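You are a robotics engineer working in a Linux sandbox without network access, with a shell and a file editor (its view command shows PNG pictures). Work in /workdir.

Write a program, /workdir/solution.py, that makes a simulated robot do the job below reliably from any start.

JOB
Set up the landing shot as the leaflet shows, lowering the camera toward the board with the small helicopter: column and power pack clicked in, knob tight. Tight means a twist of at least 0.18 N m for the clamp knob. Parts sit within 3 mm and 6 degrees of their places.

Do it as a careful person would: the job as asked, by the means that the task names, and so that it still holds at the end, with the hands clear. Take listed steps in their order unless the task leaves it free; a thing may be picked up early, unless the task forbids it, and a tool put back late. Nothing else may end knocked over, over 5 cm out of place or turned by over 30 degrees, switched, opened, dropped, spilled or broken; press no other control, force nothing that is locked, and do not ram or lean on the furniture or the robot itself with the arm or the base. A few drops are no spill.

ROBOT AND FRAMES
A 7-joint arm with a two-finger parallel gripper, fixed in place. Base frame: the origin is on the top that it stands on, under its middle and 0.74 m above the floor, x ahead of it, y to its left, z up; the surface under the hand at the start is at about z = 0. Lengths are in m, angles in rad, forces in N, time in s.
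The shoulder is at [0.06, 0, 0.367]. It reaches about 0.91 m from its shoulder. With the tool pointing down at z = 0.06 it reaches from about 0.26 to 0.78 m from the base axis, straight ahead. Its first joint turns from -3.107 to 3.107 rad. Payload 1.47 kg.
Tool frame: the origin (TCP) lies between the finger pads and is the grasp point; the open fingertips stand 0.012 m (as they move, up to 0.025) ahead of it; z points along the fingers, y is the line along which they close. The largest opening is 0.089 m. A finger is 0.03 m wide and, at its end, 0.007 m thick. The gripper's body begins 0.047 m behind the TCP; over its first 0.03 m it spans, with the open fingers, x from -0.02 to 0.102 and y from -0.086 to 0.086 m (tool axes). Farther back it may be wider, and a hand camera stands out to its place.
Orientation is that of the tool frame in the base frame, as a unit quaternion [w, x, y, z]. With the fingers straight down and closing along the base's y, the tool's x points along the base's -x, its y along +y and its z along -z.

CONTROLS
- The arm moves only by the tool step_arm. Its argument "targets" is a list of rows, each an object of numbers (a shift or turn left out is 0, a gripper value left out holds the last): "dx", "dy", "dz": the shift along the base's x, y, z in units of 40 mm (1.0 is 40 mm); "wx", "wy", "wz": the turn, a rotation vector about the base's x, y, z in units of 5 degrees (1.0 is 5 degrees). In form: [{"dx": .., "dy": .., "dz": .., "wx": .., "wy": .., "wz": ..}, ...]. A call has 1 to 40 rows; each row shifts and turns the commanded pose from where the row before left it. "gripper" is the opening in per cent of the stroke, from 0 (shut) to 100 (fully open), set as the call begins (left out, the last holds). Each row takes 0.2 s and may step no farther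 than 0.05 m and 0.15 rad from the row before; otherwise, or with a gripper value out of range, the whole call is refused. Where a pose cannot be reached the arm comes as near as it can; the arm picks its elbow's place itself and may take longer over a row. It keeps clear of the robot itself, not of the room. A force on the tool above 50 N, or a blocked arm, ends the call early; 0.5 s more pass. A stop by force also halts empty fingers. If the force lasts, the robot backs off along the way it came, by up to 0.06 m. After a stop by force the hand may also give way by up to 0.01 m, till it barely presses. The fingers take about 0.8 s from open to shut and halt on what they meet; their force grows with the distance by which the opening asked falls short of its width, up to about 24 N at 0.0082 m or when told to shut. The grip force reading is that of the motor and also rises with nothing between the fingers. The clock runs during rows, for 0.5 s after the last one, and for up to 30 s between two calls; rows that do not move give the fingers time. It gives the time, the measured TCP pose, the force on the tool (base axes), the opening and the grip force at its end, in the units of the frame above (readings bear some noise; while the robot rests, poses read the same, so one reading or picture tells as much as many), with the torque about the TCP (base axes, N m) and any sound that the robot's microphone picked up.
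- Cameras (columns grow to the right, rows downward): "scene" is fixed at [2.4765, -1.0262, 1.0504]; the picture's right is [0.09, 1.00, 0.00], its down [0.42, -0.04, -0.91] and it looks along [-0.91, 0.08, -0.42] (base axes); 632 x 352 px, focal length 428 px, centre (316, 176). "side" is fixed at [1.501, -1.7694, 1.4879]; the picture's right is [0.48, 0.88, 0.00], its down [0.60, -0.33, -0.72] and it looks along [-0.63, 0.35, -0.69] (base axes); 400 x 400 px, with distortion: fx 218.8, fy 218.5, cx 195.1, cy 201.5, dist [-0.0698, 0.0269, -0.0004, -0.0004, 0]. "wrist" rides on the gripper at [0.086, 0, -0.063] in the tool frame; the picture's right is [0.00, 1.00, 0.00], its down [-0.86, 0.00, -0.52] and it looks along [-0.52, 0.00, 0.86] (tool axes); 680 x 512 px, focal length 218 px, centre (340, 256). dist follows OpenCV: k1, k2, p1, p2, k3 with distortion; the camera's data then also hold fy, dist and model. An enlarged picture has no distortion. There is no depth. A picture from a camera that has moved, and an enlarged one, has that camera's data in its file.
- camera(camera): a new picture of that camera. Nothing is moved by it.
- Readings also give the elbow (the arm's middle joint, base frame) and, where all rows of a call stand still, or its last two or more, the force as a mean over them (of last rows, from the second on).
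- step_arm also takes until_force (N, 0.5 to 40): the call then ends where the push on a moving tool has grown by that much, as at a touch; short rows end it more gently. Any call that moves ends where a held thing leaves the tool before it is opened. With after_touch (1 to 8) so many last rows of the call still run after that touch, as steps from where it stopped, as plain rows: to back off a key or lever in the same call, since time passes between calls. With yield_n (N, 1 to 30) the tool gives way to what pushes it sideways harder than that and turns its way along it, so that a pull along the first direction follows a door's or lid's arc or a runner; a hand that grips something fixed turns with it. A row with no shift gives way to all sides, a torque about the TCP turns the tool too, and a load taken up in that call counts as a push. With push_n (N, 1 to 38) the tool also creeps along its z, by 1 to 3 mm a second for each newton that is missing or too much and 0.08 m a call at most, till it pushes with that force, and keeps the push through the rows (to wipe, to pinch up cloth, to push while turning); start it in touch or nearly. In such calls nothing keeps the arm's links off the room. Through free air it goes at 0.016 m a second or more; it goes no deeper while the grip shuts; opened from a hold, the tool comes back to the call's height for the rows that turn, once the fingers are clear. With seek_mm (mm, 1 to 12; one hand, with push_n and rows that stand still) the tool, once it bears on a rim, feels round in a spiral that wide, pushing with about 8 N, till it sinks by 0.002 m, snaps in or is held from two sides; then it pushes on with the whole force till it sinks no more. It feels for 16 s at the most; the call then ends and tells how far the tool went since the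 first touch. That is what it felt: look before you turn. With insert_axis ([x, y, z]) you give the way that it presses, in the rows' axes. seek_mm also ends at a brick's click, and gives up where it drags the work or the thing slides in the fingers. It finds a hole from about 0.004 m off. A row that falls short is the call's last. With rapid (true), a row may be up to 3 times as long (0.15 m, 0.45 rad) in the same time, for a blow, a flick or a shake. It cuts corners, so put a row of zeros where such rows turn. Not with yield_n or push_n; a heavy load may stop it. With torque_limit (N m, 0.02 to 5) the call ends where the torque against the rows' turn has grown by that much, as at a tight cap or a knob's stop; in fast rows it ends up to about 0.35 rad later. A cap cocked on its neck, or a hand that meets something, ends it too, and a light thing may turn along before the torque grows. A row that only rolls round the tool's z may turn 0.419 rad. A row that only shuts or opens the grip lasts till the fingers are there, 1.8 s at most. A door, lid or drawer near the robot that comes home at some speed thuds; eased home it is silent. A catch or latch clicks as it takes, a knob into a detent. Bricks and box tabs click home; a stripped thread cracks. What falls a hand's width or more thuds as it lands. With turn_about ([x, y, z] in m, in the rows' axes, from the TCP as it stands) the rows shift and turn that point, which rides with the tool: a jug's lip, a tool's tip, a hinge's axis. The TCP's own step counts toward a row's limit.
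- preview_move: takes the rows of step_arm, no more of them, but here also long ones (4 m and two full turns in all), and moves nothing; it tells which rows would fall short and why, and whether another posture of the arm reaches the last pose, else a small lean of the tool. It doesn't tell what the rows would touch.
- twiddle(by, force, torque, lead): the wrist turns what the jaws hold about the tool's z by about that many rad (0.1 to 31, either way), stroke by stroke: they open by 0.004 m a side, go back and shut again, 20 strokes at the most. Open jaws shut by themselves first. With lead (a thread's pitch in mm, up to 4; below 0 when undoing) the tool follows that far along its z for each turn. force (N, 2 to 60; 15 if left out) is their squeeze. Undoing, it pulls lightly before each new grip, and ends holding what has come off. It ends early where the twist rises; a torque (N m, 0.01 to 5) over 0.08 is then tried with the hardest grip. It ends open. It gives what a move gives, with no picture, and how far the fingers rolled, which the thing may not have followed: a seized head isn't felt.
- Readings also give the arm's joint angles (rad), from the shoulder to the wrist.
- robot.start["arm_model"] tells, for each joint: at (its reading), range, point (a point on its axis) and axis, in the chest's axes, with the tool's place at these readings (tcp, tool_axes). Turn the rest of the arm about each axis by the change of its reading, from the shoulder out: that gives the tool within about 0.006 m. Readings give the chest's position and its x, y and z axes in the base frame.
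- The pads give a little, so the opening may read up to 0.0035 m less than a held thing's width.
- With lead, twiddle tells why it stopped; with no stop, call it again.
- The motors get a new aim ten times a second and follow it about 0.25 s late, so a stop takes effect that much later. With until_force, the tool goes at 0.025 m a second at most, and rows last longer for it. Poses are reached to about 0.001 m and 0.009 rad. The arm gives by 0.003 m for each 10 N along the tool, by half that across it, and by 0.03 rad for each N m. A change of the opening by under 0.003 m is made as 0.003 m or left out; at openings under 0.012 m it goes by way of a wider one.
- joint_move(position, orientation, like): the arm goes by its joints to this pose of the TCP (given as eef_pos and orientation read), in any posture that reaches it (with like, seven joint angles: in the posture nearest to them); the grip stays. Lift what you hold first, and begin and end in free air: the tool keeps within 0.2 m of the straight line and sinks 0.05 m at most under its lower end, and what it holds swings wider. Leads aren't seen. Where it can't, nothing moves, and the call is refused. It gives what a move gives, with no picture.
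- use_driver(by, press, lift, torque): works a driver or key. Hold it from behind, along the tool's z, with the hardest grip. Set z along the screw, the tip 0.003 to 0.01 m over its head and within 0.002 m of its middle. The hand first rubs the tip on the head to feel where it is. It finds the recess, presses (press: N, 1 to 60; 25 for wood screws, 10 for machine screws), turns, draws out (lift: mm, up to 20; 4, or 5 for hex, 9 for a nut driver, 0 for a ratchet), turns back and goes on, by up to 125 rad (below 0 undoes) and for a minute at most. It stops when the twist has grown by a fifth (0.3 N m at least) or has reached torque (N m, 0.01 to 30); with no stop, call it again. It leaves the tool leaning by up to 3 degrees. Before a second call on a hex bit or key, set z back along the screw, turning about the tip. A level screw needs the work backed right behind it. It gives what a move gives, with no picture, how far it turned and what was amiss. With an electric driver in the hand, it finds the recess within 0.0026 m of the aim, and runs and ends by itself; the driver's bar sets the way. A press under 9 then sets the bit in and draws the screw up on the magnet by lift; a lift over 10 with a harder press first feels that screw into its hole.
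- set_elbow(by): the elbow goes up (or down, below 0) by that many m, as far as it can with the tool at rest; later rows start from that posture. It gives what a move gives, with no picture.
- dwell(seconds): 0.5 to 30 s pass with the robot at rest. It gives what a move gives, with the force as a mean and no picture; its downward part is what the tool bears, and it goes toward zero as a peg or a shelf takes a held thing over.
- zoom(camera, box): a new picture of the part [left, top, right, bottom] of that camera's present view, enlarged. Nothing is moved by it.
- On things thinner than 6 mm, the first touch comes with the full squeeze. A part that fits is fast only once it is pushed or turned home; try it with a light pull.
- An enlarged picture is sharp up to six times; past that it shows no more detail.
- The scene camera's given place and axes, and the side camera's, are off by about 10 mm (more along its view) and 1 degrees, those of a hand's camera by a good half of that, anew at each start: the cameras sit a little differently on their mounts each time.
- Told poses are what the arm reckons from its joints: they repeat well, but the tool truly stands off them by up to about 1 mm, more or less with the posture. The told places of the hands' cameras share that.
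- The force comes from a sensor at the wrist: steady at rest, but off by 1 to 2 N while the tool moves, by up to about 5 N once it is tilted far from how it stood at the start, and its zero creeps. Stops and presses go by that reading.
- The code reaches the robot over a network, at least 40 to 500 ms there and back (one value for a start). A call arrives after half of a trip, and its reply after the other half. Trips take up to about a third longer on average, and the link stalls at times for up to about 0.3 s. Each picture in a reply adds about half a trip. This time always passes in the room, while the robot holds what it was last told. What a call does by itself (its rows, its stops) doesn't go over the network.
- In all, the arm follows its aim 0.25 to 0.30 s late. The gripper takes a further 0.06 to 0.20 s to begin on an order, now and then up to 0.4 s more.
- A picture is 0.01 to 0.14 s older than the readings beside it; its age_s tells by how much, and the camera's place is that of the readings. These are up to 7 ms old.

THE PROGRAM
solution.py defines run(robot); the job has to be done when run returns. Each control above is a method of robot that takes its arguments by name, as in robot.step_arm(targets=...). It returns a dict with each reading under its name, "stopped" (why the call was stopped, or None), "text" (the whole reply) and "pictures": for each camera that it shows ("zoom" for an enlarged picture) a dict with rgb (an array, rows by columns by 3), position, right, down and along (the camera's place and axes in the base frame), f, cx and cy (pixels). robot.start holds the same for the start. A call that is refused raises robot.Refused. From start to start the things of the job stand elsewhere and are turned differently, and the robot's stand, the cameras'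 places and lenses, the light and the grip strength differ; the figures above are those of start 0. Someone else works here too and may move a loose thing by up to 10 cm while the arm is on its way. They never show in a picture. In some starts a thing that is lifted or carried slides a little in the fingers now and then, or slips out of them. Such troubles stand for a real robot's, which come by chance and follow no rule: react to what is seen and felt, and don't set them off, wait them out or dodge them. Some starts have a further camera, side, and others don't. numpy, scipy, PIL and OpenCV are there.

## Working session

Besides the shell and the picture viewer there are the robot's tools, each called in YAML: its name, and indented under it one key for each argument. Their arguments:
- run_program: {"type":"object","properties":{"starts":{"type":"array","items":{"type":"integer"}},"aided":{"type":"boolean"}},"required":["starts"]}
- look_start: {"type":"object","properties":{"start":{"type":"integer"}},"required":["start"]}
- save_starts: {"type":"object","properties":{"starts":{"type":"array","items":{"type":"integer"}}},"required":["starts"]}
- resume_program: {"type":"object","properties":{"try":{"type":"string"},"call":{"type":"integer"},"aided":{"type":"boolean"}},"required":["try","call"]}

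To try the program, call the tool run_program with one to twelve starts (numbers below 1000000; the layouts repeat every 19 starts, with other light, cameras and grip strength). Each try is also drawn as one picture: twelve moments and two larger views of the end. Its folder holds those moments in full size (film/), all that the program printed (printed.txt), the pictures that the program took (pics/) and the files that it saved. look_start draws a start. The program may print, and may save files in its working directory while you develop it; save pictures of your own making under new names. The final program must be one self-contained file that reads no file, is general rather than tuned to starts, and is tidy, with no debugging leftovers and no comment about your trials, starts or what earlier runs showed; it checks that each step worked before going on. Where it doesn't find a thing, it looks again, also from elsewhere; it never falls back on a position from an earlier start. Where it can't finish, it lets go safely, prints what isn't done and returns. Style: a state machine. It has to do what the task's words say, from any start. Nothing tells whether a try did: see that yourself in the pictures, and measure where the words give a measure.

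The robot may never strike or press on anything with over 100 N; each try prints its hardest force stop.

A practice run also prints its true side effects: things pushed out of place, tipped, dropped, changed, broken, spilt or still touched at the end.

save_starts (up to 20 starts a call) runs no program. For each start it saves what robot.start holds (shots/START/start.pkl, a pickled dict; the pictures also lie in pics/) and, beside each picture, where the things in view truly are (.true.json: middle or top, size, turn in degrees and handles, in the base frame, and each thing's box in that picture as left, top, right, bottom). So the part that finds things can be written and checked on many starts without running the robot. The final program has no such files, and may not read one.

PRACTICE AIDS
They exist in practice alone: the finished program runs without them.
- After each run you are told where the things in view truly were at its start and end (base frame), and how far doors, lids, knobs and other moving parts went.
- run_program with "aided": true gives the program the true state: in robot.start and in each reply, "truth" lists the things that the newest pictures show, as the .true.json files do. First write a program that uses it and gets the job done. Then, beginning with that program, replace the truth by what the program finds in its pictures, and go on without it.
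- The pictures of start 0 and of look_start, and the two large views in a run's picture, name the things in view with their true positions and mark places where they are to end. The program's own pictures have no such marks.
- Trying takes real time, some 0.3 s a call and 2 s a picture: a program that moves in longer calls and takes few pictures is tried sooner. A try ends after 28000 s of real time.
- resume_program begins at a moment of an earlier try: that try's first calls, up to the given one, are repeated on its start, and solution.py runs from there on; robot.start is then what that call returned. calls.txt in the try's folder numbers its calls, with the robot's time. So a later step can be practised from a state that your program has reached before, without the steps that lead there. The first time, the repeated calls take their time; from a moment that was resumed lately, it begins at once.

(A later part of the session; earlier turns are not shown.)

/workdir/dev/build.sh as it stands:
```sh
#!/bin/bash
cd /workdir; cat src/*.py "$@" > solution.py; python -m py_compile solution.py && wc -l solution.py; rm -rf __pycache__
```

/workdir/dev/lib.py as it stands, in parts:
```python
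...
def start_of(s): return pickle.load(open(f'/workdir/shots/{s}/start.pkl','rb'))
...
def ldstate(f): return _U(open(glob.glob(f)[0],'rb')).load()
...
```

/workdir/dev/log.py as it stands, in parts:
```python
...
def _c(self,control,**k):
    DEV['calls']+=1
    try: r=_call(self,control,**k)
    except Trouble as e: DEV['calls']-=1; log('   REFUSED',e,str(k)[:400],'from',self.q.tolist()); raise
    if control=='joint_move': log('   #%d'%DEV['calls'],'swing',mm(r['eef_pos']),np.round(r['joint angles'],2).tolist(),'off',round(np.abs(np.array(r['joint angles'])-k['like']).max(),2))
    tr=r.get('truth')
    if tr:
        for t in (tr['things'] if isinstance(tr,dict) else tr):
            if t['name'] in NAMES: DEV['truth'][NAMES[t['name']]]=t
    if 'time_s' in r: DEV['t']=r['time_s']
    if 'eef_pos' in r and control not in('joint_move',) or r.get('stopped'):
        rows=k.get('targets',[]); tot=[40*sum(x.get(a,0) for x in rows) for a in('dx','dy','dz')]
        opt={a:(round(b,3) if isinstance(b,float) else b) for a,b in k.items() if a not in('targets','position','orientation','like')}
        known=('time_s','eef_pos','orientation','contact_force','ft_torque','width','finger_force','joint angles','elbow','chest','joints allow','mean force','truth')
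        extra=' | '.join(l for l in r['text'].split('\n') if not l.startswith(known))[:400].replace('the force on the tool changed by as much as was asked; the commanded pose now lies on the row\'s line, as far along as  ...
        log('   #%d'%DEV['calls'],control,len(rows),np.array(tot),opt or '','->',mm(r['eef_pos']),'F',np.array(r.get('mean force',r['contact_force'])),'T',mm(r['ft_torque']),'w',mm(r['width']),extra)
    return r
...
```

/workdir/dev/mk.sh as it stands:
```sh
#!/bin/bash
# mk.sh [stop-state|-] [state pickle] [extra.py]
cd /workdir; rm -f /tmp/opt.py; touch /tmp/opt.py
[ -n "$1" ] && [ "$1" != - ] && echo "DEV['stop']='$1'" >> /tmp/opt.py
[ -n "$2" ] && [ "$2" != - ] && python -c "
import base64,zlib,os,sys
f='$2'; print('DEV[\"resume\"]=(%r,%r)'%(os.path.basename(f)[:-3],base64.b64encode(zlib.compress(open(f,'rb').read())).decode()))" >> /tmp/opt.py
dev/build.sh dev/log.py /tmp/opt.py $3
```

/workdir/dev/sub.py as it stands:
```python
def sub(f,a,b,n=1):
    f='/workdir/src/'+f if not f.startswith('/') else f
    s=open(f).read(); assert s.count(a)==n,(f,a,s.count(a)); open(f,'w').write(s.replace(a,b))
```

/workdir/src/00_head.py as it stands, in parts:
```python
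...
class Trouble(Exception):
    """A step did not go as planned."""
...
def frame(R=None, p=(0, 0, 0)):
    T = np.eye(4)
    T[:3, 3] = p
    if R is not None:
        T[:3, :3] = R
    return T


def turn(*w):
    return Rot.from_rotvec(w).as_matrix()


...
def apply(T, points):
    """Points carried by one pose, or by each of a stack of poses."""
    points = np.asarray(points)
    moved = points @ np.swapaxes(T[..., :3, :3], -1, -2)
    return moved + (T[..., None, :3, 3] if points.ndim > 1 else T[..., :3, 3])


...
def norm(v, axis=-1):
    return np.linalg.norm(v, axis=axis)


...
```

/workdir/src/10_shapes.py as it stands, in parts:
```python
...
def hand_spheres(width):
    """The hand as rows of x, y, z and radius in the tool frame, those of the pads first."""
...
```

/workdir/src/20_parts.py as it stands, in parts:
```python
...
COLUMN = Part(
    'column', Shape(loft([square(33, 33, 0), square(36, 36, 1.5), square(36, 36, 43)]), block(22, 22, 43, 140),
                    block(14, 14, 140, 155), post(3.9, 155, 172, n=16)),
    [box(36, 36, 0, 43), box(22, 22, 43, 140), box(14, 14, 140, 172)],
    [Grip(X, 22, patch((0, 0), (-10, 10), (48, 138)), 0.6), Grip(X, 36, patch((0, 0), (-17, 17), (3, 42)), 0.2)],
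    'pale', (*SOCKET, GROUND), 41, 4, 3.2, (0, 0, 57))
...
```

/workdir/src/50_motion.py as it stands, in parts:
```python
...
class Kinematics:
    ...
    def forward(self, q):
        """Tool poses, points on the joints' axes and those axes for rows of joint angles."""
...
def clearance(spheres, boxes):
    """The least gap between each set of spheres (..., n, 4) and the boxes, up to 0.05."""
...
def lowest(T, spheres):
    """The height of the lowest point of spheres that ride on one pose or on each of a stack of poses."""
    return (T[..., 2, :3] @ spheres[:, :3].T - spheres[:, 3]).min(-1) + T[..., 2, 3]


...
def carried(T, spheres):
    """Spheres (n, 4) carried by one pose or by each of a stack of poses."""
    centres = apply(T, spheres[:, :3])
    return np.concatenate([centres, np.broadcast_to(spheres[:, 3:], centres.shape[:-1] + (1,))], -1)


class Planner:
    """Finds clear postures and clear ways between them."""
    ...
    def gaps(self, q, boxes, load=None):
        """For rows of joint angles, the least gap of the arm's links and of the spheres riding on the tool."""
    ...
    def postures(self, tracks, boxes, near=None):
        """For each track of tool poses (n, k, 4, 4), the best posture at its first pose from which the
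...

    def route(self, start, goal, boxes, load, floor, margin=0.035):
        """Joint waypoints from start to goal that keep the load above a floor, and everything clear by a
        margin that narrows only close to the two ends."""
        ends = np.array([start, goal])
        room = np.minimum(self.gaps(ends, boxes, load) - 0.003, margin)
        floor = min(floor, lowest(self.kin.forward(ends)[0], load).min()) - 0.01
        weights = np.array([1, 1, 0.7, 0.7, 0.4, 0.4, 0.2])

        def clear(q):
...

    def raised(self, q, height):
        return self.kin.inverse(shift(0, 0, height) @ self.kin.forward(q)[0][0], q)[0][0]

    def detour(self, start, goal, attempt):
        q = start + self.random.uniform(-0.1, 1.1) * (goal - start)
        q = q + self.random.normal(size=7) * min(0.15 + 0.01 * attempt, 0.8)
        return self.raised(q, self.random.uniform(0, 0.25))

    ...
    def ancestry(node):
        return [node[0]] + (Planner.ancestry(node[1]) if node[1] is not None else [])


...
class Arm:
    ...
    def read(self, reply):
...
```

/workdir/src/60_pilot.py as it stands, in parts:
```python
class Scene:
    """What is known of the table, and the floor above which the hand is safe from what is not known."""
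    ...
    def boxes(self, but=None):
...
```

```bash
cd /workdir && awk '/left the tool/,0' runs/029_start11/trace.txt | grep -v "^== survey\|^== choose" | head -70 | cut -c1-210; grep -B8 "left the tool" runs/029_start11/trace.txt | head -9 | cut -c1-210
```

```text
   #106 step_arm 8 [ 0.   0.  86.5]  -> [ 512.5 -514.9  131.8] F [-0.2 -0.1 -0.2] T [ 30. -30. -10.] w 0.0 stopped in row 5: the held thing left the tool; the commanded pose is now the measured one
  TROUBLE the arm was stopped: stopped in row 5: the held thing left the tool; the commanded pose is now the measured one
== recover_helicopter t 150.1 call 106 cpu 40
   #107 step_arm 3 [0 0 0]  -> [ 512.5 -514.8  131.6] F [-0.3 -0.  -0.6] T [ 10. -70. -20.] w 0.0 
   #108 swing [ 461.7 -439.9  339.5] [-0.8, 0.2, -0.03, 1.85, 0.03, 0.78, -0.85] off 0.03
  locate v053_survey_helicopter helicopter 0.82 err [-0.7  0.3 -0.3] 0.1
   #111 swing [ 504.6 -480.3  217.3] [-0.78, 0.59, 0.02, 1.61, -0.33, 0.76, -1.6] off 0.03
   #113 swing [ 470.4 -502.2  215.2] [-0.95, 0.6, 0.0, 1.6, 0.34, 0.8, 0.93] off 0.01
   #115 swing [ 536.7 -468.7  213.4] [-0.69, 0.84, 0.02, 1.15, -0.33, 1.2, -0.03] off 0.01
  locate v056_survey_helicopter helicopter 0.72 err [-1.   0.1 -0.1] 0.2
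== approach_helicopter t 166.4 call 116 cpu 54
   #117 step_arm 1 [0 0 0] {'gripper': 57.995} -> [ 536.9 -468.5  213.4] F [-0.2 -0.1 -0.3] T [-10. -40.  10.] w 51.2 
   #118 swing [ 514.7 -518.9  135.2] [-0.86, 1.01, 0.01, 1.05, -0.01, 1.08, -2.02] off 0.01
  locate v058_approach_helicopter helicopter 0.76 err [-0.5 -0.3  0.1] -179.8
== pick_helicopter t 179.9 call 120 cpu 55
   #121 step_arm 1 [ 0.5 -0.4  0.2]  -> [ 515.3 -519.5  135.3] F [-0.1 -0.1 -0.5] T [ 10. -20. -20.] w 51.2 
  locate v059_pick_helicopter helicopter 0.75 err [-0.6 -0.   0.2] -179.8
   #124 step_arm 1 [-0.   0.4  0.1]  -> [ 515.2 -519.4  135.1] F [-0.2 -0.1 -0.4] T [ 10. -30. -20.] w 51.2 
   #125 step_arm 11 [  0.    0.1 -54.9] {'until_force': 5} -> [ 516.  -519.    80.5] F [-0.5  0.  -0.3] T [  0. -80. -20.] w 51.2 
   #126 step_arm 1 [0 0 0] {'gripper': 0.0} -> [ 515.7 -518.8   80.6] F [-0.2 -0.1 -0.4] T [ 30. -20. -20.] w 29.6 
   #127 step_arm 8 [ 0.   0.  86.8]  -> [ 515.5 -518.5  167.1] F [-0.3  0.1 -0.9] T [  0. -50. -20.] w 29.6 
== carry_helicopter t 189.7 call 127 cpu 55
  held v060_carry_helicopter sup 0.68 0.68 2 change [ 0.1 -0.1  0.1] [-0.4  0.1 -0.2] err [-0.6 -0.6  0.8] -180.0
   #129 swing [ 470.  -278.3  214.7] [-0.59, 0.22, -0.0, 2.11, 0.0, 0.8, 0.18] off 0.01
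   #130 swing [ 469.4 -278.3  166.4] [-0.59, 0.31, -0.01, 2.14, 0.0, 0.67, 0.19] off 0.08
== align_helicopter t 194.4 call 130 cpu 55
  held v061_align_helicopter sup 0.68 0.68 2 change [-0.   0.1 -0. ] [ 0. -0.  0.] err [-0.5  0.6  0.1] 179.7
  seat v061_align_helicopter sup 0.83 change [-0.5 -0.2 -0.1] 0.1
   #132 step_arm 7 [ -0.4  -0.3 -54. ]  -> [ 469.2 -279.1  112.9] F [-0.1 -0.1 -1.1] T [ 20. -20. -20.] w 29.6 
  held v062_align_helicopter sup 0.7 0.7 2 change [ 0.  -0.  -0.1] [-0. -0. -0.] err [-0.7 -0.2  0.5] 179.7
  seat v062_align_helicopter sup 0.84 change [-0.3 -0.3 -0.2] 0.0
   #134 step_arm 1 [ 0.3 -0.1  0. ]  -> [ 468.9 -278.8  113.2] F [-0.1 -0.1 -0.9] T [ 30. -10. -20.] w 29.6 
== seat_helicopter t 198.1 call 134 cpu 56
   #135 step_arm 11 [  0.   0. -20.] {'until_force': 3} -> [ 469.9 -279.4   98.8] F [-0.4 -0.1  0. ] T [ 30. -70. -20.] w 29.6 stopped in row 11: touch
  left 0.8
== release_helicopter t 200.8 call 135 cpu 56
   #136 step_arm 1 [0 0 0] {'gripper': 59.797} -> [ 469.2 -278.8   98.7] F [-0.1 -0.1 -0.4] T [ 70. -20. -10.] w 53.6 
   #137 step_arm 7 [-0.3  0.4 55. ]  -> [ 468.8 -278.1  154. ] F [-0.1  0.1 -0.3] T [-10. -30. -20.] w 53.6 
== check_helicopter t 204.1 call 137 cpu 56
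   #138 swing [ 437.  -200.4  165.8] [-0.24, 0.13, -0.06, 2.48, -1.09, 0.64, 0.64] off 0.01
  seat v063_check_helicopter sup 0.81 change [0.2 0.1 0. ] 0.1
   #140 swing [ 502.8 -202.1  166.9] [-0.25, 0.29, -0.0, 2.25, -1.0, 0.7, -2.57] off 0.04
  seat v064_check_helicopter sup 0.8 change [-0.1  0.2 -0.1] 0.1
  placed helicopter 0.68 off [-0.2 -0.6  0.5] [-0.2  0.  -0. ] err [-0.1  0.7  0.2] 179.8 tilt 0
== approach_column t 211.2 call 141 cpu 65
   #142 step_arm 1 [0 0 0] {'gripper': 49.55} -> [ 502.7 -202.1  166.8] F [-0.4 -0.  -0.2] T [ 10. -60.  20.] w 43.6 
   #143 swing [ 612.1 -172.   111. ] [-0.05, 0.68, -0.02, 1.89, -1.31, 0.85, 2.39] off 0.03
  locate v066_approach_column column 0.83 err [-1.1  0.5 -0. ] tilt 94/94
== pick_column t 228.0 call 145 cpu 66
   #146 step_arm 3 [  1.1   1.7 -45.2]  -> [ 613.6 -171.2   66. ] F [-0.4 -0.4 -0.1] T [ 30. -40.  40.] w 43.6 
  locate v067_pick_column column 0.8 err [-0.9  0.5  0.5] tilt 94/94
   #149 step_arm 1 [0.1 0.4 0.5]  -> [ 614.1 -169.8   67.3] F [-0.1 -0.4 -0.1] T [ 40. -10.   0.] w 43.6 
   #150 step_arm 12 [  7.3 -41.1 -36. ] {'until_force': 5} -> [ 620.8 -210.8   30.7] F [-0.2 -0.1  0.2] T [ 40. -10.  10.] w 43.6 
   #151 step_arm 1 [0 0 0] {'gripper': 0.0} -> [ 620.9 -210.7   30.8] F [ 0.  -0.1  0.1] T [40. 10. 60.] w 22.0 
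   #152 step_arm 8 [ 0.   0.  86.6]  -> [ 620.3 -210.9  116.9] F [-0.3 -0.1 -3.1] T [ 60. -20.  10.] w 22.0 
== carry_column t 238.7 call 152 cpu 66
  held v068_carry_column sup 0.87 0.88 2 change [-0.1  0.4 -0.3] [ 0.3  0.  -0. ] err [-0.6  0.7  0.7] 
   #154 swing [ 620.3 -210.1  197.2] [-0.09, 0.52, -0.05, 1.9, -1.21, 0.85, 2.16] off 0.01
   #155 swing [ 568.3 -189.9  162.9] [-0.67, 0.4, 0.37, 2.13, -0.84, 0.52, 2.35] off 0.05
   #156 swing [ 548.8 -201.3  211.1] [-1.32, 0.29, 0.86, 2.35, -0.48, 0.22, 2.52] off 0.03
   #157 swing [ 384.3 -342.4  249.4] [-2.5, 0.12, 1.76, 2.78, 0.3, -0.42, 2.82] off 0.12
   #158 swing [ 385.2 -342.4  169.2] [-1.43, 0.41, 0.68, 2.74, 0.26, -0.74, 2.76] off 0.0
== align_column t 248.1 call 158 cpu 67
  held v069_align_column sup 0.83 0.84 2 change [-0.2  0.1 -0.3] [0.1 0.1 0. ] err [-1.3  0.1  0.6] -90.1
  seat v069_align_column sup 0.82 change [-0.8  0.2 -0.5] -0.1
   #160 step_arm 3 [ -0.8   0.2 -22.2]  -> [ 384.2 -342.6  146.5] F [-0.1 -0.1 -3.3] T [ 20. -10. -10.] w 22.0 
  held v070_align_column sup 0.81 0.83 2 change [ 0.4 -0.3 -0.1] [-0.2 -0.2 -0. ] err [-1.3  0.9 -0.2] -90.0
  seat v070_align_column sup 0.81 change [-0.5  0.2 -0.7] 0.0
   #162 step_arm 1 [0.3 0.1 0.1]  -> [ 384.2 -342.3  146.5] F [-0.3  0.  -3.2] T [ 20. -30.   0.] w 22.0 
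== seat_column t 250.9 call 162 cpu 67
   #97 swing [ 512.5 -514.9  135.5] [-0.86, 0.99, 0.01, 1.1, -0.01, 1.05, -2.01] off 0.01
  locate v050_approach_helicopter helicopter 0.77 err [-0.   0.5  0.2] 179.8
== pick_helicopter t 141.1 call 99 cpu 40
   #100 step_arm 1 [ 0.3  0.7 -0. ]  -> [ 512.4 -514.7  135.5] F [-0.2 -0.1 -0.4] T [ 20. -40. -20.] w 51.6 
  locate v051_pick_helicopter helicopter 0.76 err [-0.5  0.2  0.2] 179.8
   #103 step_arm 1 [-0.3 -0.2 -0. ]  -> [ 512.4 -514.7  135.5] F [-0.2 -0.3 -0.3] T [ 40. -30. -20.] w 51.6 
   #104 step_arm 12 [  0.   -0.1 -55. ] {'until_force': 5} -> [ 512.2 -514.6   80.2] F [-0.1  0.  -0.3] T [  0. -20. -10.] w 51.6 
   #105 step_arm 1 [0 0 0] {'gripper': 0.0} -> [ 512.2 -514.6   80.3] F [-0.2  0.1 -0.3] T [-20. -20. -10.] w 29.6 
   #106 step_arm 8 [ 0.   0.  86.5]  -> [ 512.5 -514.9  131.8] F [-0.2 -0.1 -0.2] T [ 30. -30. -10.] w 0.0 stopped in row 5: the held thing left the tool; the commanded pose is now the measured one
```

```bash
cd /workdir && sed -i "s/'mean force','truth')/'mean force','truth','stops so far')/" dev/log.py; sed -n 218,228p runs/029_start12/trace.txt | cut -c1-170; awk '/== seat_column/,0' runs/029_start11/trace.txt | head -14 | cut -c1-170
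cat > /tmp/a.py <<'E'
exec(open('dev/lib.py').read())
st=ldstate('runs/029_start11/s*_press_column.pk'); sc=Scene(); vars(sc).update(st['scene'])
pl=Planner(start_of(0)); q=st['arm']['q']; print(q,pl.kin.lo,pl.kin.hi); load=hand_spheres(st['arm']['width'])
print('gap',pl.gaps(q[None],sc.boxes(),load),pl.gaps(q[None],sc.boxes()), clearance(carried(st['arm']['pose'],load),sc.boxes()), sc.floor)
for h in (.02,.04,.08,.16,.26):
    r=pl.raised(q,h); print(h,r,pl.kin.forward(r)[0][0][:3,3],pl.gaps(np.linspace(q,r,8),sc.boxes(),load),pl.gaps(np.linspace(q,r,8),sc.boxes()))
E
python /tmp/a.py
```

```text
   #170 swing [ 244.6 -222.3  146.8] [-0.69, -0.06, -0.07, 2.69, -0.3, 0.76, -0.52] off 0.05
   #172 swing [ 315.1 -181.9  119.9] [-0.43, 0.31, -0.03, 2.33, -0.27, 1.06, 1.32] off 0.02
   #174 swing [ 314.9 -181.7  280.3] [-0.4, -0.03, -0.04, 2.22, -0.24, 1.5, 1.22] off 0.02
   #175 swing [ 316.4 -197.6  203.2] [-0.28, -0.07, -0.05, 2.55, -0.63, 1.05, -1.99] off 0.05
   #176 swing [ 317.7 -198.4  123. ] [-0.29, 0.18, -0.08, 2.55, -0.74, 0.84, -1.84] off 0.04
  locate v060_choose_bracket bracket 0.19 err [46.3  1.9  1.1] 177.9
== survey_bracket t 333.1 call 177 cpu 65
   #178 swing [ 317.  -276.7  332.6] [-0.8, -0.06, -0.02, 2.06, -0.01, 1.44, -2.38] off 0.02
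  locate v062_survey_bracket bracket 0.85 err [-0.6 -0.4  0.1] 0.1
   #181 swing [ 216.3 -286.   248.5] [-0.94, -0.14, -0.08, 2.4, -0.09, 1.18, -0.45] off 0.08
   #183 swing [ 227.7 -279.5  248. ] [-0.99, -0.14, -0.0, 2.4, -0.06, 1.18, 1.14] off 0.0
== seat_column t 250.9 call 162 cpu 67
   #163 step_arm 27 [  0.    0.  -52.9] {'until_force': 5} -> [ 384.9 -342.4  100.4] F [-0.4  0.  -2.7] T [ 40. -20.  10.] w 22.0 stopped in row 26: touch
  left 1.3
== release_column t 256.7 call 163 cpu 67
   #164 step_arm 1 [0 0 0] {'gripper': 51.239} -> [ 384.9 -342.4  100.3] F [-0.3 -0.1 -0.7] T [ 20. -60.  20.] w 45.6 
   #165 step_arm 7 [-27.5  27.3  39. ]  -> [ 357.7 -314.7  139.1] F [-0.2  0.1 -0.4] T [-30. -60. -20.] w 45.6 
== press_column t 260.0 call 165 cpu 67
  TROUBLE no clear way for the arm
== recover_column t 260.0 call 165 cpu 72
   #166 step_arm 3 [0 0 0]  -> [ 357.7 -314.6  139.1] F [-0.3 -0.1 -0.3] T [-10. -60.   0.] w 45.6 
== survey_column t 266.7 call 166 cpu 72
== choose_column t 266.7 call 166 cpu 72
  TROUBLE no clear way for the arm
== recover_column t 266.7 call 166 cpu 77
[-1.431  0.536  0.639  2.822  0.204 -0.929  2.744] [-3.0543 -2.0246 -3.0543 -0.0524 -3.0543 -1.6581 -3.0543] [3.0543 2.0595 3.0543 3.1591 3.0543 3.1067 3.0543]
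gap [0.0196] [0.0386] 0.019697195098377796 0.085
0.02 [-1.4686  0.4236  0.6857  2.8516  0.2061 -0.8508  2.7871] [ 0.3577 -0.315   0.159 ] [0.0196 0.0194 0.0193 0.0192 0.0192 0.0193 0.0194 0.0196] [0.0386 0.0379 0.0372 0.0365 0.0357 0.0349 0.034  0.0331]
0.04 [-1.521   0.3035  0.7394  2.8771  0.1855 -0.7628  2.8487] [ 0.3577 -0.315   0.179 ] [0.0196 0.0187 0.0181 0.0178 0.0178 0.0189 0.0214 0.0248] [0.0386 0.0374 0.0361 0.0345 0.0328 0.0309 0.0289 0.0267]
0.08 [-2.1734  0.0886  1.3701  2.9107  0.0859 -0.5728  2.9943] [ 0.3577 -0.315   0.2189] [0.0196 0.0118 0.0127 0.0111 0.0171 0.0221 0.0174 0.0131] [0.0386 0.0374 0.0348 0.0311 0.0268 0.0221 0.0174 0.0131]
0.16 [-0.6831 -0.3512 -0.0966  2.8919  0.163  -0.1868  2.9658] [ 0.3577 -0.315   0.299 ] [0.0196 0.0157 0.0122 0.0131 0.02   0.0162 0.0091 0.0068] [0.0386 0.0381 0.0362 0.0313 0.0256 0.0162 0.0091 0.0068]
0.26 [-0.8401 -0.6132  0.0376  2.7426  0.1489  0.2308  2.9943] [ 0.3577 -0.315   0.399 ] [ 0.0196  0.0055 -0.0012  0.0113  0.0388  0.0403  0.0188 -0.0288] [ 0.0386  0.0444  0.0428  0.0439  0.0388  0.0403  0.0188 -0.0288]
```

```bash
cd /workdir && cat > /tmp/e.py <<'E'
exec(open('dev/sub.py').read())
s=open('src/50_motion.py').read()
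a=s.index('    def route('); b=s.index('    def raised(')
s=s[:a]+'''    def route(self, start, goal, boxes, load, floor):
        """Joint waypoints from start to goal that keep the load above a floor, and everything well clear."""
        for margin in (0.035, 0.022, 0.012):
            way = self.search(start, goal, boxes, load, floor, margin)
            if way is not None:
                return way
        raise Trouble('no clear way for the arm')

    def search(self, start, goal, boxes, load, floor, margin):
        """Grow trees from both ends till they meet, clear by a margin that narrows only close to the ends."""
        ends = np.array([start, goal])
        room = np.minimum(self.gaps(ends, boxes, load) - 0.003, margin)
        floor = min(floor, lowest(self.kin.forward(ends)[0], load).min()) - 0.01
        weights = np.array([1, 1, 0.7, 0.7, 0.4, 0.4, 0.2])

        def clear_share(a, b):
            q = np.linspace(a, b, int(norm((b - a) * weights) / 0.025) + 2)
            away = norm((q[:, None] - ends) * weights)
            clear = ((self.gaps(q, boxes, load) > np.minimum((room + 0.06 * away).min(1), margin))
                     & (lowest(self.kin.forward(q)[0], load) > floor))
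            return 1 if clear.all() else (clear.argmin() - 1) / len(q)

        if clear_share(start, goal) == 1:
            return [goal]
        trees = [[(start, None)], [(goal, None)]]
        raised = [self.raised(q, height) for height in (0.08, 0.16, 0.26) for q in ends]
        for attempt in range(400):
            aim, links = raised.pop(0) if raised else self.detour(start, goal, attempt), []
            for tree in trees:
                nearest = sorted(tree, key=lambda node: norm((node[0] - aim) * weights))[:2]
                share, parent = max(((clear_share(node[0], aim), node) for node in nearest), key=lambda way: way[0])
                if share == 1:
                    tree.append((aim, parent))
                    links.append(parent)
                elif share > 0.1 and attempt > 30:
                    tree.append((parent[0] + 0.7 * share * (aim - parent[0]), parent))
            if len(links) == 2:
                way = self.ancestry(links[0])[::-1] + [aim] + self.ancestry(links[1])
                short = [0]
                while short[-1] < len(way) - 1:
                    here = short[-1]
                    ahead = range(len(way) - 1, here + 1, -1)
                    short.append(next((k for k in ahead if clear_share(way[here], way[k]) == 1), here + 1))
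                return [way[k] for k in short[1:]]
        return None

'''+s[b:]
open('src/50_motion.py','w').write(s)
E
python /tmp/e.py; cat > /tmp/a.py <<'E'
exec(open('dev/lib.py').read())
st=ldstate('runs/029_start11/s*_press_column.pk'); sc=Scene(); vars(sc).update(st['scene'])
pl=Planner(start_of(0)); q=st['arm']['q']; load=hand_spheres(st['arm']['width'])
T=frame(turn(0,0,1.)@turn(0,np.pi,0),apply(sc.parts[COLUMN],(0,0,.25)))
g,c=pl.postures(T[None,None],sc.boxes(),q); print(g,c)
for k in range(3):
  for m in (.035,.022,.012):
    t=time.time(); w=pl.search(q,g[0],sc.boxes(),load,.085,m); print(m,round(time.time()-t,1),None if w is None else (len(w),pl.kin.forward(np.array(w))[0][:,:3,3].round(2).tolist()))
E
python /tmp/a.py
```

```text
[[-0.811   0.1209  0.      2.0742 -0.      0.9464  1.3304]] [0.2366]
0.035 5.1 (5, [[0.34, -0.31, 0.11], [0.29, -0.35, 0.16], [0.29, -0.4, 0.2], [0.4, -0.35, 0.53], [0.4, -0.35, 0.27]])
0.022 1.1 (4, [[0.32, -0.3, 0.11], [0.3, -0.41, 0.19], [0.4, -0.35, 0.35], [0.4, -0.35, 0.27]])
0.012 1.1 (3, [[0.29, -0.37, 0.19], [0.52, -0.38, 0.48], [0.4, -0.35, 0.27]])
0.035 3.2 (3, [[0.31, -0.34, 0.12], [0.34, -0.42, 0.38], [0.4, -0.35, 0.27]])
0.022 1.9 (3, [[0.37, -0.27, 0.12], [0.5, -0.04, 0.36], [0.4, -0.35, 0.27]])
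0.012 0.2 (2, [[0.31, -0.18, 0.13], [0.4, -0.35, 0.27]])
0.035 2.1 (4, [[0.35, -0.29, 0.13], [0.49, -0.09, 0.22], [0.4, -0.35, 0.35], [0.4, -0.35, 0.27]])
0.022 1.6 (4, [[0.31, -0.34, 0.12], [0.3, -0.38, 0.16], [0.56, -0.22, 1.02], [0.4, -0.35, 0.27]])
0.012 0.2 (2, [[0.2, -0.23, 0.22], [0.4, -0.35, 0.27]])
```

```bash
cd /workdir && sed -n 139p src/90_job.py; dev/mk.sh
```

```text
        return (part not in scene.parts or part in scene.unsure or norm(self.grasp_pose()[:3, 3] - planned[:3, 3]) > 0.012
2014 solution.py
```

run_program:
  starts: [11,0,1,14,15,16,17,18]
  aided: true

```text
start 11: the program ran to its end; ended at 725 s after 366 calls; force stops 0; side effects: none; picture: runs/030_start11/film.png
truly, at the start (base frame, m): black boulder middle [0.616, -0.357, 0.015], turned 174.0 degrees; white boulder middle [0.733, -0.293, 0.015], turned 169.0 degrees; small helicopter middle [0.55, -0.454, 0.035], turned 67.0 degrees; camera bracket middle [0.236, -0.164, 0.009], turned -127.0 degrees; ring lamp middle [0.407, 0.01, 0.017], turned 83.0 degrees; descent camera middle [0.306, -0.081, 0.038], turned -45.0 degrees; column middle [0.621, -0.207, 0.015], turned 101.0 degrees; clamp knob middle [0.196, -0.232, 0.009], turned -145.0 degrees; power pack middle [0.461, -0.124, 0.01], turned 112.0 degrees; camera rig leaflet middle [0.259, -0.49, 0.133], turned 135.0 degrees
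truly, at the end (base frame, m): black boulder middle [0.543, -0.33, 0.033], turned 135.0 degrees; white boulder middle [0.381, -0.245, 0.033], turned 135.0 degrees; small helicopter middle [0.47, -0.279, 0.053], turned -45.0 degrees; camera bracket middle [0.438, -0.312, 0.167], turned 135.0 degrees; ring lamp middle [0.472, -0.28, 0.171], turned 45.0 degrees; descent camera middle [0.471, -0.281, 0.194], turned -46.0 degrees; column middle [0.396, -0.353, 0.104], turned 135.0 degrees; clamp knob middle [0.396, -0.353, 0.185], turned 66.0 degrees; power pack middle [0.471, -0.281, 0.235], turned -46.0 degrees
The landing shot is set up.
end t 722.4 calls 358 cpu 121 troubles 0

start 0: the program ran to its end; ended at 837 s after 383 calls; force stops 0; side effects: none; picture: runs/030_start0/film.png
truly, at the start (base frame, m): black boulder middle [0.264, 0.121, 0.015], turned 32.0 degrees; white boulder middle [0.185, 0.054, 0.015], turned 82.0 degrees; small helicopter middle [0.52, 0.024, 0.035], turned 128.0 degrees; camera bracket middle [0.811, 0.166, 0.009], turned 110.0 degrees; ring lamp middle [0.717, -0.036, 0.017], turned -70.0 degrees; descent camera middle [0.818, -0.063, 0.038], turned 114.0 degrees; column middle [0.238, 0.257, 0.015], turned -33.0 degrees; clamp knob middle [0.628, 0.052, 0.009], turned -167.0 degrees; power pack middle [0.698, 0.245, 0.01], turned -92.0 degrees
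truly, at the end (base frame, m): black boulder middle [0.433, 0.149, 0.033], turned 1.0 degrees; white boulder middle [0.609, 0.204, 0.033], turned 0.0 degrees; small helicopter middle [0.52, 0.164, 0.053], turned -180.0 degrees; camera bracket middle [0.52, 0.211, 0.167], turned 0.0 degrees; ring lamp middle [0.521, 0.165, 0.171], turned -56.0 degrees; descent camera middle [0.521, 0.165, 0.194], turned 179.0 degrees; column middle [0.52, 0.27, 0.104], turned 180.0 degrees; clamp knob middle [0.52, 0.27, 0.185], turned -163.0 degrees; power pack middle [0.521, 0.165, 0.235], turned 180.0 degrees; camera rig leaflet middle [0.572, 0.437, 0.133], turned -1.0 degrees
pick: the fingers missed the knob
The landing shot is set up.
end t 831.9 calls 380 cpu 121 troubles 1

start 1: the program ran to its end; ended at 726 s after 367 calls; force stops 0; side effects: none; picture: runs/030_start1/film.png
truly, at the start (base frame, m): black boulder middle [0.238, 0.651, 0.015], turned -82.0 degrees; white boulder middle [0.068, 0.678, 0.015], turned -50.0 degrees; small helicopter middle [0.314, 0.625, 0.035], turned 100.0 degrees; camera bracket middle [0.365, 0.145, 0.009], turned -6.0 degrees; ring lamp middle [0.271, 0.205, 0.017], turned -102.0 degrees; descent camera middle [0.089, 0.302, 0.038], turned -51.0 degrees; column middle [0.098, 0.536, 0.015], turned 54.0 degrees; power pack middle [0.477, 0.21, 0.01], turned -63.0 degrees; camera rig leaflet middle [0.542, 0.511, 0.133], turned -97.0 degrees
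truly, at the end (base frame, m): black boulder middle [0.249, 0.518, 0.033], turned -91.0 degrees; white boulder middle [0.304, 0.343, 0.033], turned -89.0 degrees; small helicopter middle [0.265, 0.43, 0.053], turned 90.0 degrees; camera bracket middle [0.311, 0.43, 0.167], turned -91.0 degrees; ring lamp middle [0.265, 0.431, 0.171], turned -79.0 degrees; descent camera middle [0.265, 0.431, 0.194], turned -91.0 degrees; column middle [0.37, 0.43, 0.104], turned -90.0 degrees; clamp knob middle [0.37, 0.43, 0.185], turned 96.0 degrees; power pack middle [0.265, 0.431, 0.235], turned 89.0 degrees; camera rig leaflet middle [0.542, 0.511, 0.133], turned -97.0 degrees
pick: the fingers missed the power pack
The landing shot is set up.
end t 724.2 calls 365 cpu 113 troubles 1

start 14: the program ran to its end; ended at 1072 s after 507 calls; force stops 0; side effects: none; picture: runs/030_start14/film.png
truly, at the start (base frame, m): black boulder middle [0.241, 0.182, 0.015], turned 38.0 degrees; white boulder middle [0.169, 0.117, 0.015], turned 81.0 degrees; small helicopter middle [0.198, 0.31, 0.035], turned -42.0 degrees; camera bracket middle [0.557, 0.086, 0.009], turned 76.0 degrees; ring lamp middle [0.725, 0.279, 0.017], turned -54.0 degrees; descent camera middle [0.765, 0.071, 0.038], turned -111.0 degrees; column middle [0.302, 0.004, 0.015], turned -100.0 degrees; clamp knob middle [0.652, 0.202, 0.009], turned -153.0 degrees; power pack middle [0.417, 0.072, 0.01], turned 112.0 degrees; camera rig leaflet middle [0.542, 0.46, 0.133], turned 0.0 degrees
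truly, at the end (base frame, m): black boulder middle [0.384, 0.2, 0.033], turned -1.0 degrees; small helicopter middle [0.47, 0.214, 0.053], turned 0.0 degrees; camera bracket middle [0.47, 0.261, 0.167], turned 0.0 degrees; ring lamp middle [0.47, 0.215, 0.171], turned -47.0 degrees; descent camera middle [0.47, 0.216, 0.194], turned 179.0 degrees; column middle [0.47, 0.32, 0.104], turned 180.0 degrees; clamp knob middle [0.47, 0.32, 0.185], turned -152.0 degrees; power pack middle [0.47, 0.216, 0.235], turned 179.0 degrees; camera rig leaflet middle [0.542, 0.46, 0.133], turned 0.0 degrees
carry: the arm was stopped: the held thing left the tool; the commanded pose is now the measured one
The landing shot is set up.
end t 1069.4 calls 506 cpu 258 troubles 1

start 15: the program ran to its end; ended at 751 s after 384 calls; force stops 0; side effects: none; picture: runs/030_start15/film.png
truly, at the start (base frame, m): black boulder middle [0.315, 0.054, 0.015], turned 56.0 degrees; white boulder middle [0.106, 0.259, 0.015], turned 84.0 degrees; small helicopter middle [0.248, 0.178, 0.035], turned 132.0 degrees; camera bracket middle [0.742, 0.355, 0.009], turned 67.0 degrees; ring lamp middle [0.65, 0.074, 0.017], turned 88.0 degrees; descent camera middle [0.616, 0.191, 0.038], turned -113.0 degrees; column middle [0.231, 0.389, 0.015], turned -134.0 degrees; clamp knob middle [0.449, 0.135, 0.009], turned 109.0 degrees; power pack middle [0.778, 0.251, 0.01], turned -119.0 degrees
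truly, at the end (base frame, m): black boulder middle [0.333, 0.249, 0.033], turned 0.0 degrees; white boulder middle [0.508, 0.305, 0.033], turned -1.0 degrees; small helicopter middle [0.421, 0.265, 0.053], turned 0.0 degrees; camera bracket middle [0.42, 0.311, 0.167], turned 0.0 degrees; ring lamp middle [0.42, 0.265, 0.171], turned 119.0 degrees; descent camera middle [0.643, 0.248, 0.022], turned -66.0 degrees; column middle [0.42, 0.37, 0.104], turned 180.0 degrees; power pack middle [0.778, 0.251, 0.01], turned -119.0 degrees; camera rig leaflet middle [0.407, 0.568, 0.133], turned 0.0 degrees
pick: the arm was stopped: stopped in row 6: the held thing left the tool; the commanded pose is now the measured one
pick: the arm was stopped: stopped in row 7: the held thing left the tool; the commanded pose is now the measured one
Not done: camera, power pack
end t 750.7 calls 379 cpu 143 troubles 2

start 16: the program ran to its end; ended at 852 s after 422 calls; force stops 0; side effects: none; picture: runs/030_start16/film.png
truly, at the start (base frame, m): black boulder middle [0.602, 0.305, 0.015], turned -141.0 degrees; white boulder middle [0.601, 0.472, 0.015], turned -70.0 degrees; small helicopter middle [0.756, 0.347, 0.035], turned -97.0 degrees; camera bracket middle [0.38, -0.193, 0.009], turned 93.0 degrees; ring lamp middle [0.214, -0.205, 0.017], turned -113.0 degrees; descent camera middle [0.393, 0.38, 0.038], turned -38.0 degrees; column middle [0.656, 0.247, 0.086], turned -151.0 degrees; clamp knob middle [0.247, 0.199, 0.009], turned 49.0 degrees; camera rig leaflet middle [0.639, -0.014, 0.133], turned -137.0 degrees
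truly, at the end (base frame, m): black boulder middle [0.472, 0.26, 0.033], turned -135.0 degrees; white boulder middle [0.388, 0.098, 0.033], turned -134.0 degrees; small helicopter middle [0.421, 0.188, 0.053], turned 45.0 degrees; camera bracket middle [0.454, 0.154, 0.167], turned -135.0 degrees; ring lamp middle [0.422, 0.188, 0.171], turned -39.0 degrees; descent camera middle [0.422, 0.188, 0.194], turned -135.0 degrees; column middle [0.495, 0.113, 0.104], turned 135.0 degrees; clamp knob middle [0.495, 0.113, 0.185], turned 147.0 degrees; power pack middle [0.422, 0.188, 0.235], turned -136.0 degrees
carry: the arm was stopped: the held thing left the tool; the commanded pose is now the measured one
The landing shot is set up.
end t 847.8 calls 420 cpu 129 troubles 1

start 17: the program ran to its end; ended at 3790 s after 1727 calls; force stops 0; side effects: none; picture: runs/030_start17/film.png
truly, at the start (base frame, m): black boulder middle [0.313, 0.035, 0.015], turned 18.0 degrees; white boulder middle [0.179, 0.098, 0.015], turned 96.0 degrees; small helicopter middle [0.227, 0.214, 0.035], turned 9.0 degrees; camera bracket middle [0.777, 0.224, 0.009], turned -83.0 degrees; ring lamp middle [0.608, -0.018, 0.017], turned 24.0 degrees; descent camera middle [0.802, -0.028, 0.038], turned 21.0 degrees; column middle [0.291, 0.312, 0.015], turned 16.0 degrees; clamp knob middle [0.638, 0.065, 0.009], turned 179.0 degrees; power pack middle [0.691, 0.144, 0.01], turned 106.0 degrees
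truly, at the end (base frame, m): black boulder middle [0.383, 0.15, 0.033], turned 0.0 degrees; white boulder middle [0.914, 0.538, 0.015], turned 73.0 degrees; small helicopter middle [0.227, 0.214, 0.035], turned 9.0 degrees; camera bracket middle [0.777, 0.224, 0.009], turned -83.0 degrees; ring lamp middle [0.608, -0.018, 0.017], turned 24.0 degrees; descent camera middle [0.802, -0.028, 0.038], turned 21.0 degrees; column middle [0.291, 0.312, 0.015], turned 16.0 degrees; power pack middle [0.691, 0.144, 0.01], turned 106.0 degrees; camera rig leaflet middle [0.48, 0.471, 0.133], turned 0.0 degrees
carry: the arm was stopped: the held thing left the tool; the commanded pose is now the measured one
survey: the white boulder does not show
survey: the white boulder does not show
survey: the white boulder does not show
survey: the white boulder does not show
survey: the white boulder does not show
survey: the white boulder does not show
survey: the white boulder does not show
survey: the white boulder does not show
survey: the white boulder does not show
survey: the white boulder does not show
survey: the white boulder does not show
survey: the white boulder does not show
survey: the white boulder does not show
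survey: the white boulder does not show
survey: the white boulder does not show
survey: the white boulder does not show
survey: the white boulder does not show
survey: the white boulder does not show
survey: the white boulder does not show
survey: the white boulder does not show
survey: the white boulder does not show
survey: the white boulder does not show
survey: the white boulder does not show
survey: the white boulder does not show
survey: the white boulder does not show
survey: the white boulder does not show
survey: the white boulder does not show
choose: no way to grasp the white boulder
choose: no way to grasp the white boulder
Not done: white boulder, helicopter, column, bracket, knob, lamp, camera, power pack
end t 3789.9 calls 1726 cpu 1616 troubles 30

start 18: the program ran to its end; ended at 637 s after 331 calls; force stops 0; side effects: none; picture: runs/030_start18/film.png
truly, at the start (base frame, m): black boulder middle [0.275, -0.013, 0.015], turned 52.0 degrees; white boulder middle [0.154, 0.009, 0.015], turned 74.0 degrees; small helicopter middle [0.199, 0.198, 0.035], turned -166.0 degrees; camera bracket middle [0.723, 0.305, 0.009], turned 94.0 degrees; ring lamp middle [0.483, -0.043, 0.017], turned -15.0 degrees; descent camera middle [0.817, 0.052, 0.038], turned 170.0 degrees; column middle [0.147, 0.343, 0.015], turned -88.0 degrees; clamp knob middle [0.438, 0.059, 0.009], turned -94.0 degrees; power pack middle [0.361, 0.331, 0.01], turned 169.0 degrees; camera rig leaflet middle [0.432, 0.47, 0.133], turned 0.0 degrees
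truly, at the end (base frame, m): black boulder middle [0.333, 0.15, 0.033], turned 0.0 degrees; white boulder middle [0.508, 0.205, 0.033], turned 0.0 degrees; small helicopter middle [0.421, 0.165, 0.053], turned 180.0 degrees; camera bracket middle [0.723, 0.305, 0.009], turned 94.0 degrees; ring lamp middle [0.483, -0.043, 0.017], turned -15.0 degrees; descent camera middle [0.817, 0.052, 0.038], turned 170.0 degrees; column middle [0.35, -0.231, 0.012], turned -91.0 degrees; clamp knob middle [0.438, 0.059, 0.009], turned -94.0 degrees
Not done: column, bracket, knob, lamp, camera, power pack
end t 636.8 calls 327 cpu 203 troubles 0
```

```bash
cd /workdir; for s in 14 16 17; do echo "## $s"; grep -B7 -A1 "TROUBLE" runs/030_start$s/trace.txt | head -9 | cut -c1-190; done; for s in 0 1; do echo "## $s"; grep -A14 "TROUBLE" runs/030_start$s/trace.txt | grep -E "locate" | cut -c1-150; done
```

```text
## 14
   #74 step_arm 11 [-21.1  17.6 -47.6] {'until_force': 5} -> [172.7 111.1  34.6] F [-0.2  0.   0.1] T [  0. -50.   0.] w 56.0 
   #75 step_arm 1 [0 0 0] {'gripper': 0.0} -> [172.2 111.3  34.7] F [0.  0.4 0.4] T [-40. -40. -10.] w 44.4 
   #76 step_arm 8 [ 0.   0.  87.8]  -> [172.  110.8  71.7] F [-0.1  0.3 -0.7] T [-40. -20. -10.] w 44.4 out of reach, approached as far as the arm can: row 4 (row 4: the arm would meet the r
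== carry_white-boulder t 121.4 call 76 cpu 39
  held v037_carry_white-boulder sup 0.78 0.8 2 change [0.9 0.8 0.1] [ 0.4 -0.4  0.1] err [ 1.8 -1.4  0.3] 0.3
   #78 swing [389.  196.9 184.2] [0.44, 0.33, -0.35, 2.26, -2.2, -0.75, 0.19] off 0.09
   #78 joint_move 0 [0 0 0]  -> [389.  196.9 184.2] F [-0.1  0.5  1.7] T [-210.   20.  -10.] w 0.0 stopped: the held thing left the tool; the commanded pose is now the measured one
  TROUBLE the arm was stopped: the held thing left the tool; the commanded pose is now the measured one
== recover_white-boulder t 123.6 call 78 cpu 40
## 16
   #335 step_arm 12 [ -0.6 -14.  -53.2] {'until_force': 5} -> [153.8 238.7  34.5] F [-0.4 -0.2  0.1] T [ 50. -70.  10.] w 48.2 
   #336 step_arm 1 [0 0 0] {'gripper': 0.0} -> [153.8 238.8  34.4] F [-0.4 -0.1  0.3] T [ 20. -80.  20.] w 25.9 
   #337 step_arm 8 [ 0.   0.  86.3]  -> [153.8 238.5 120.6] F [ 0.  -0.1 -0.5] T [ 30. -10.  10.] w 25.9 
== carry_power-pack t 741.8 call 337 cpu 115
  held v115_carry_power-pack sup 0.91 0.91 2 change [-0.5 -0.1  0.1] [0.1 0.1 0.1] err [-0.2  1.7  1.6] 
   #339 swing [298.7 378.1 120.4] [1.02, 0.45, -0.01, 2.06, -0.0, 0.9, -0.04] off 0.03
   #339 joint_move 0 [0 0 0]  -> [298.7 378.1 120.4] F [ 0.   0.2 -0.1] T [-10. -20.   0.] w 0.0 heard: thud | stopped: the held thing left the tool; the commanded pose is now the measured o
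  TROUBLE the arm was stopped: the held thing left the tool; the commanded pose is now the measured one
== recover_power-pack t 744.2 call 339 cpu 115
## 17
== carry_white-boulder t 139.6 call 80 cpu 46
  held v038_carry_white-boulder sup 0.87 0.88 2 change [-0.4 -0.1  0.1] [0.3 0.  0.3] err [ 2.1 -0.5  0.6] -0.5
   #82 swing [395.9 264.2 292.1] [0.98, 0.26, -0.8, 2.09, -2.17, -0.99, 0.02] off 0.05
   REFUSED it found no way there; nothing moved {'position': [0.6719725752596339, 0.2509468268419347, 0.3189955771785105], 'orientation': [0.23339432111732547, 0.5506121813926983, 0.69137614
   #83 swing [556.4 335.  340.5] [0.87, 0.32, -0.65, 2.12, -1.28, -0.68, -0.46] off 0.02
   #84 swing [594.  322.9 345.5] [0.74, 0.33, -0.51, 2.05, -1.26, -0.55, -0.4] off 0.84
   #84 joint_move 0 [0 0 0]  -> [594.  322.9 345.5] F [ 0.6 -3.4  0.1] T [190.  40. 220.] w 0.3 heard: thud | stopped: the held thing left the tool; the commanded pose is now the measured on
  TROUBLE the arm was stopped: the held thing left the tool; the commanded pose is now the measured one
== recover_white-boulder t 145.2 call 84 cpu 47
## 0
  locate v071_choose_knob knob 0.04 err [-39.9  69.9   0.2] -12.1
  locate v073_survey_knob knob 0.89 err [ 1.7 -1.7  0. ] 168.8
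## 1
  locate v091_choose_power-pack power pack 0.08 err [-80.5  -0.2   1. ] tilt 91/90
```

```bash
cd /workdir && echo 15; awk '/TROUBLE/,0' runs/030_start15/trace.txt | grep -E "^==|locate|TROUBLE|held|placed|left " | grep -v "== recover\|== approach\|== pick\|== survey" | cut -c1-150 | head -50; echo 18;  awk '/== approach_column/,0' runs/030_start18/trace.txt | grep -E "^==|locate|TROUBLE|held|placed|left " | cut -c1-150 | head -34
```

```text
15
  TROUBLE the arm was stopped: stopped in row 6: the held thing left the tool; the commanded pose is now the measured one
  locate v050_survey_helicopter helicopter 0.84 err [ 0.5 -0.2 -0.3] 0.3
  locate v053_survey_helicopter helicopter 0.67 err [-0.1  0.7  0.1] -179.7
== choose_helicopter t 211.6 call 141 cpu 61
  locate v055_approach_helicopter helicopter 0.69 err [-0.9  0.3 -0.1] -179.8
  locate v056_pick_helicopter helicopter 0.69 err [-0.6 -0.1 -0.1] 0.2
== carry_helicopter t 234.5 call 152 cpu 62
  held v057_carry_helicopter sup 0.66 0.66 2 change [-0.  -0.1  0.2] [-0.3  0.1  0. ] err [-0.5 -0.   0.6] -179.8
== align_helicopter t 237.3 call 155 cpu 62
  held v058_align_helicopter sup 0.61 0.61 2 change [ 0.1  0.  -0.1] [ 0.  -0.  -0.1] err [-0.5  0.1  0.9] -179.9
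  held v059_align_helicopter sup 0.64 0.64 2 change [0.  0.  0.1] [ 0.  0. -0.] err [-0.4  0.   0.9] -179.9
== seat_helicopter t 240.8 call 159 cpu 63
  left 0.7
== release_helicopter t 243.4 call 160 cpu 63
== check_helicopter t 246.6 call 162 cpu 63
  placed helicopter 0.66 off [0.6 0.3 0.4] [0.1 0.1 0. ] err [-0.7 -0.2  0.1] 0.2 tilt 0
== choose_helicopter t 254.2 call 166 cpu 63
  locate v063_approach_column column 0.77 err [-0.7 -0.7  0.1] tilt 94/94
  locate v064_pick_column column 0.77 err [-0.5 -0.7  0.4] tilt 94/94
== carry_column t 278.3 call 179 cpu 72
  held v065_carry_column sup 0.77 0.78 2 change [-0.1  0.1  0.3] [ 0.  -0.1  0. ] err [-0.6 -0.2  1.3] 
== align_column t 285.6 call 183 cpu 72
  held v066_align_column sup 0.8 0.82 2 change [ 1.4 -0.1 -0.3] [-0.1 -0.8 -0. ] err [-1.4  0.1  0.6] -89.9
  held v067_align_column sup 0.83 0.83 2 change [-0.1 -0.  -0.1] [-0.  -0.1  0. ] err [-1.5  0.2 -0.2] -90.0
== seat_column t 288.3 call 187 cpu 72
  left 1.2
== release_column t 294.1 call 188 cpu 72
== press_column t 297.3 call 190 cpu 72
  left 0.4
== check_column t 321.2 call 202 cpu 72
  placed column 0.7 off [-0.   0.1  1. ] [0.2 0.  0. ] err [-0.5 -0.6  1. ] -179.8 tilt 0
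== choose_column t 329.5 call 208 cpu 73
  locate v071_approach_bracket bracket 0.84 err [-1.3  0.  -0.3] 0.1
  locate v072_pick_bracket bracket 0.83 err [-0.7  0.4  0.3] 0.1
== carry_bracket t 352.0 call 220 cpu 83
  held v073_carry_bracket sup 0.8 0.8 2 change [ 0.  -0.2  0.5] [-0.1 -0.3  0.2] err [-0.   1.   0.5] 0.3
== align_bracket t 355.7 call 223 cpu 83
  held v074_align_bracket sup 0.81 0.81 2 change [ 0.1  0.1 -0.1] [ 0.  -0.1 -0. ] err [0.7 0.4 1.4] 0.2
  held v075_align_bracket sup 0.8 0.8 2 change [ 0. -0. -0.] [-0. -0. -0.] err [0.4 0.1 0.5] 0.2
== seat_bracket t 358.3 call 227 cpu 83
  left -0.5
== release_bracket t 363.5 call 228 cpu 83
== check_bracket t 366.7 call 230 cpu 83
  placed bracket 0.75 off [-0.3  0.5  1.1] [ 3.6  0.2 -0.1] err [-0.6 -0.6  1.5] 0.1 tilt 4
== choose_bracket t 374.0 call 237 cpu 84
  locate v079_approach_knob knob 0.87 err [-1.3 -0.4 -0. ] -178.2
  locate v080_pick_knob knob 0.87 err [-0.8 -0.3 -0. ] -179.8
== carry_knob t 405.3 call 249 cpu 100
  held v081_carry_knob sup 0.84 0.86 2 change [-0.5 -0.2 -0. ] [ 0.2 -0.6 -0. ] err [-1.4 -1.  -0.2] 177.3
== align_knob t 410.0 call 253 cpu 100
18
== approach_column t 248.1 call 148 cpu 80
  locate v057_approach_column column 0.84 err [0.8 0.1 0.9] tilt 94/94
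== pick_column t 261.6 call 153 cpu 81
  locate v058_pick_column column 0.82 err [1.2 0.5 1.4] tilt 94/94
== carry_column t 271.5 call 160 cpu 82
  held v059_carry_column sup 0.76 0.77 2 change [-0.4 -0.   0.1] [-0.1  0.   0.2] err [0.3 0.2 1.1] 
== set_down_column t 278.5 call 164 cpu 82
  held v060_set_down_column sup 0.7 0.7 13 change [-0.   0.1  0. ] [ 0.  -0.   0.1] err [0.6 0.9 1.4] 
  left 1.4
== choose_column t 288.6 call 170 cpu 82
  locate v063_choose_column column 0.3 err [-1.3  0.5 -0.7] tilt 97/98
== survey_column t 297.6 call 176 cpu 89
  locate v065_survey_column column 0.42 err [-0.4 -3.7  3.3] tilt 94/98
  locate v068_survey_column column 0.47 err [-1.  -2.6  2. ] tilt 97/98
== choose_column t 318.7 call 185 cpu 98
== approach_column t 318.7 call 185 cpu 98
  locate v070_approach_column column 0.32 err [-2.  -1.4 -0.1] tilt 97/98
== choose_column t 327.2 call 188 cpu 99
== survey_column t 327.2 call 188 cpu 99
  locate v072_survey_column column 0.41 err [-0.5 -3.6  2.9] tilt 94/98
  locate v075_survey_column column 0.46 err [-1.1 -2.5  1.5] tilt 97/98
== choose_column t 343.5 call 197 cpu 108
== approach_column t 343.5 call 197 cpu 108
  locate v077_approach_column column 0.31 err [-1.7 -1.1 -0.4] tilt 97/98
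== choose_column t 356.8 call 201 cpu 109
== survey_column t 356.8 call 201 cpu 109
  locate v079_survey_column column 0.41 err [-1.  -3.2  2.8] tilt 94/98
  locate v082_survey_column column 0.41 err [-1.6 -1.8  0.6] tilt 97/98
== choose_column t 373.3 call 210 cpu 118
== approach_column t 373.3 call 210 cpu 119
  locate v084_approach_column column 0.29 err [-0.9 -0.7 -0.7] tilt 98/98
== choose_column t 387.1 call 214 cpu 120
== survey_column t 387.1 call 214 cpu 120
  locate v086_survey_column column 0.41 err [-1.5 -3.2  2.9] tilt 94/98
```

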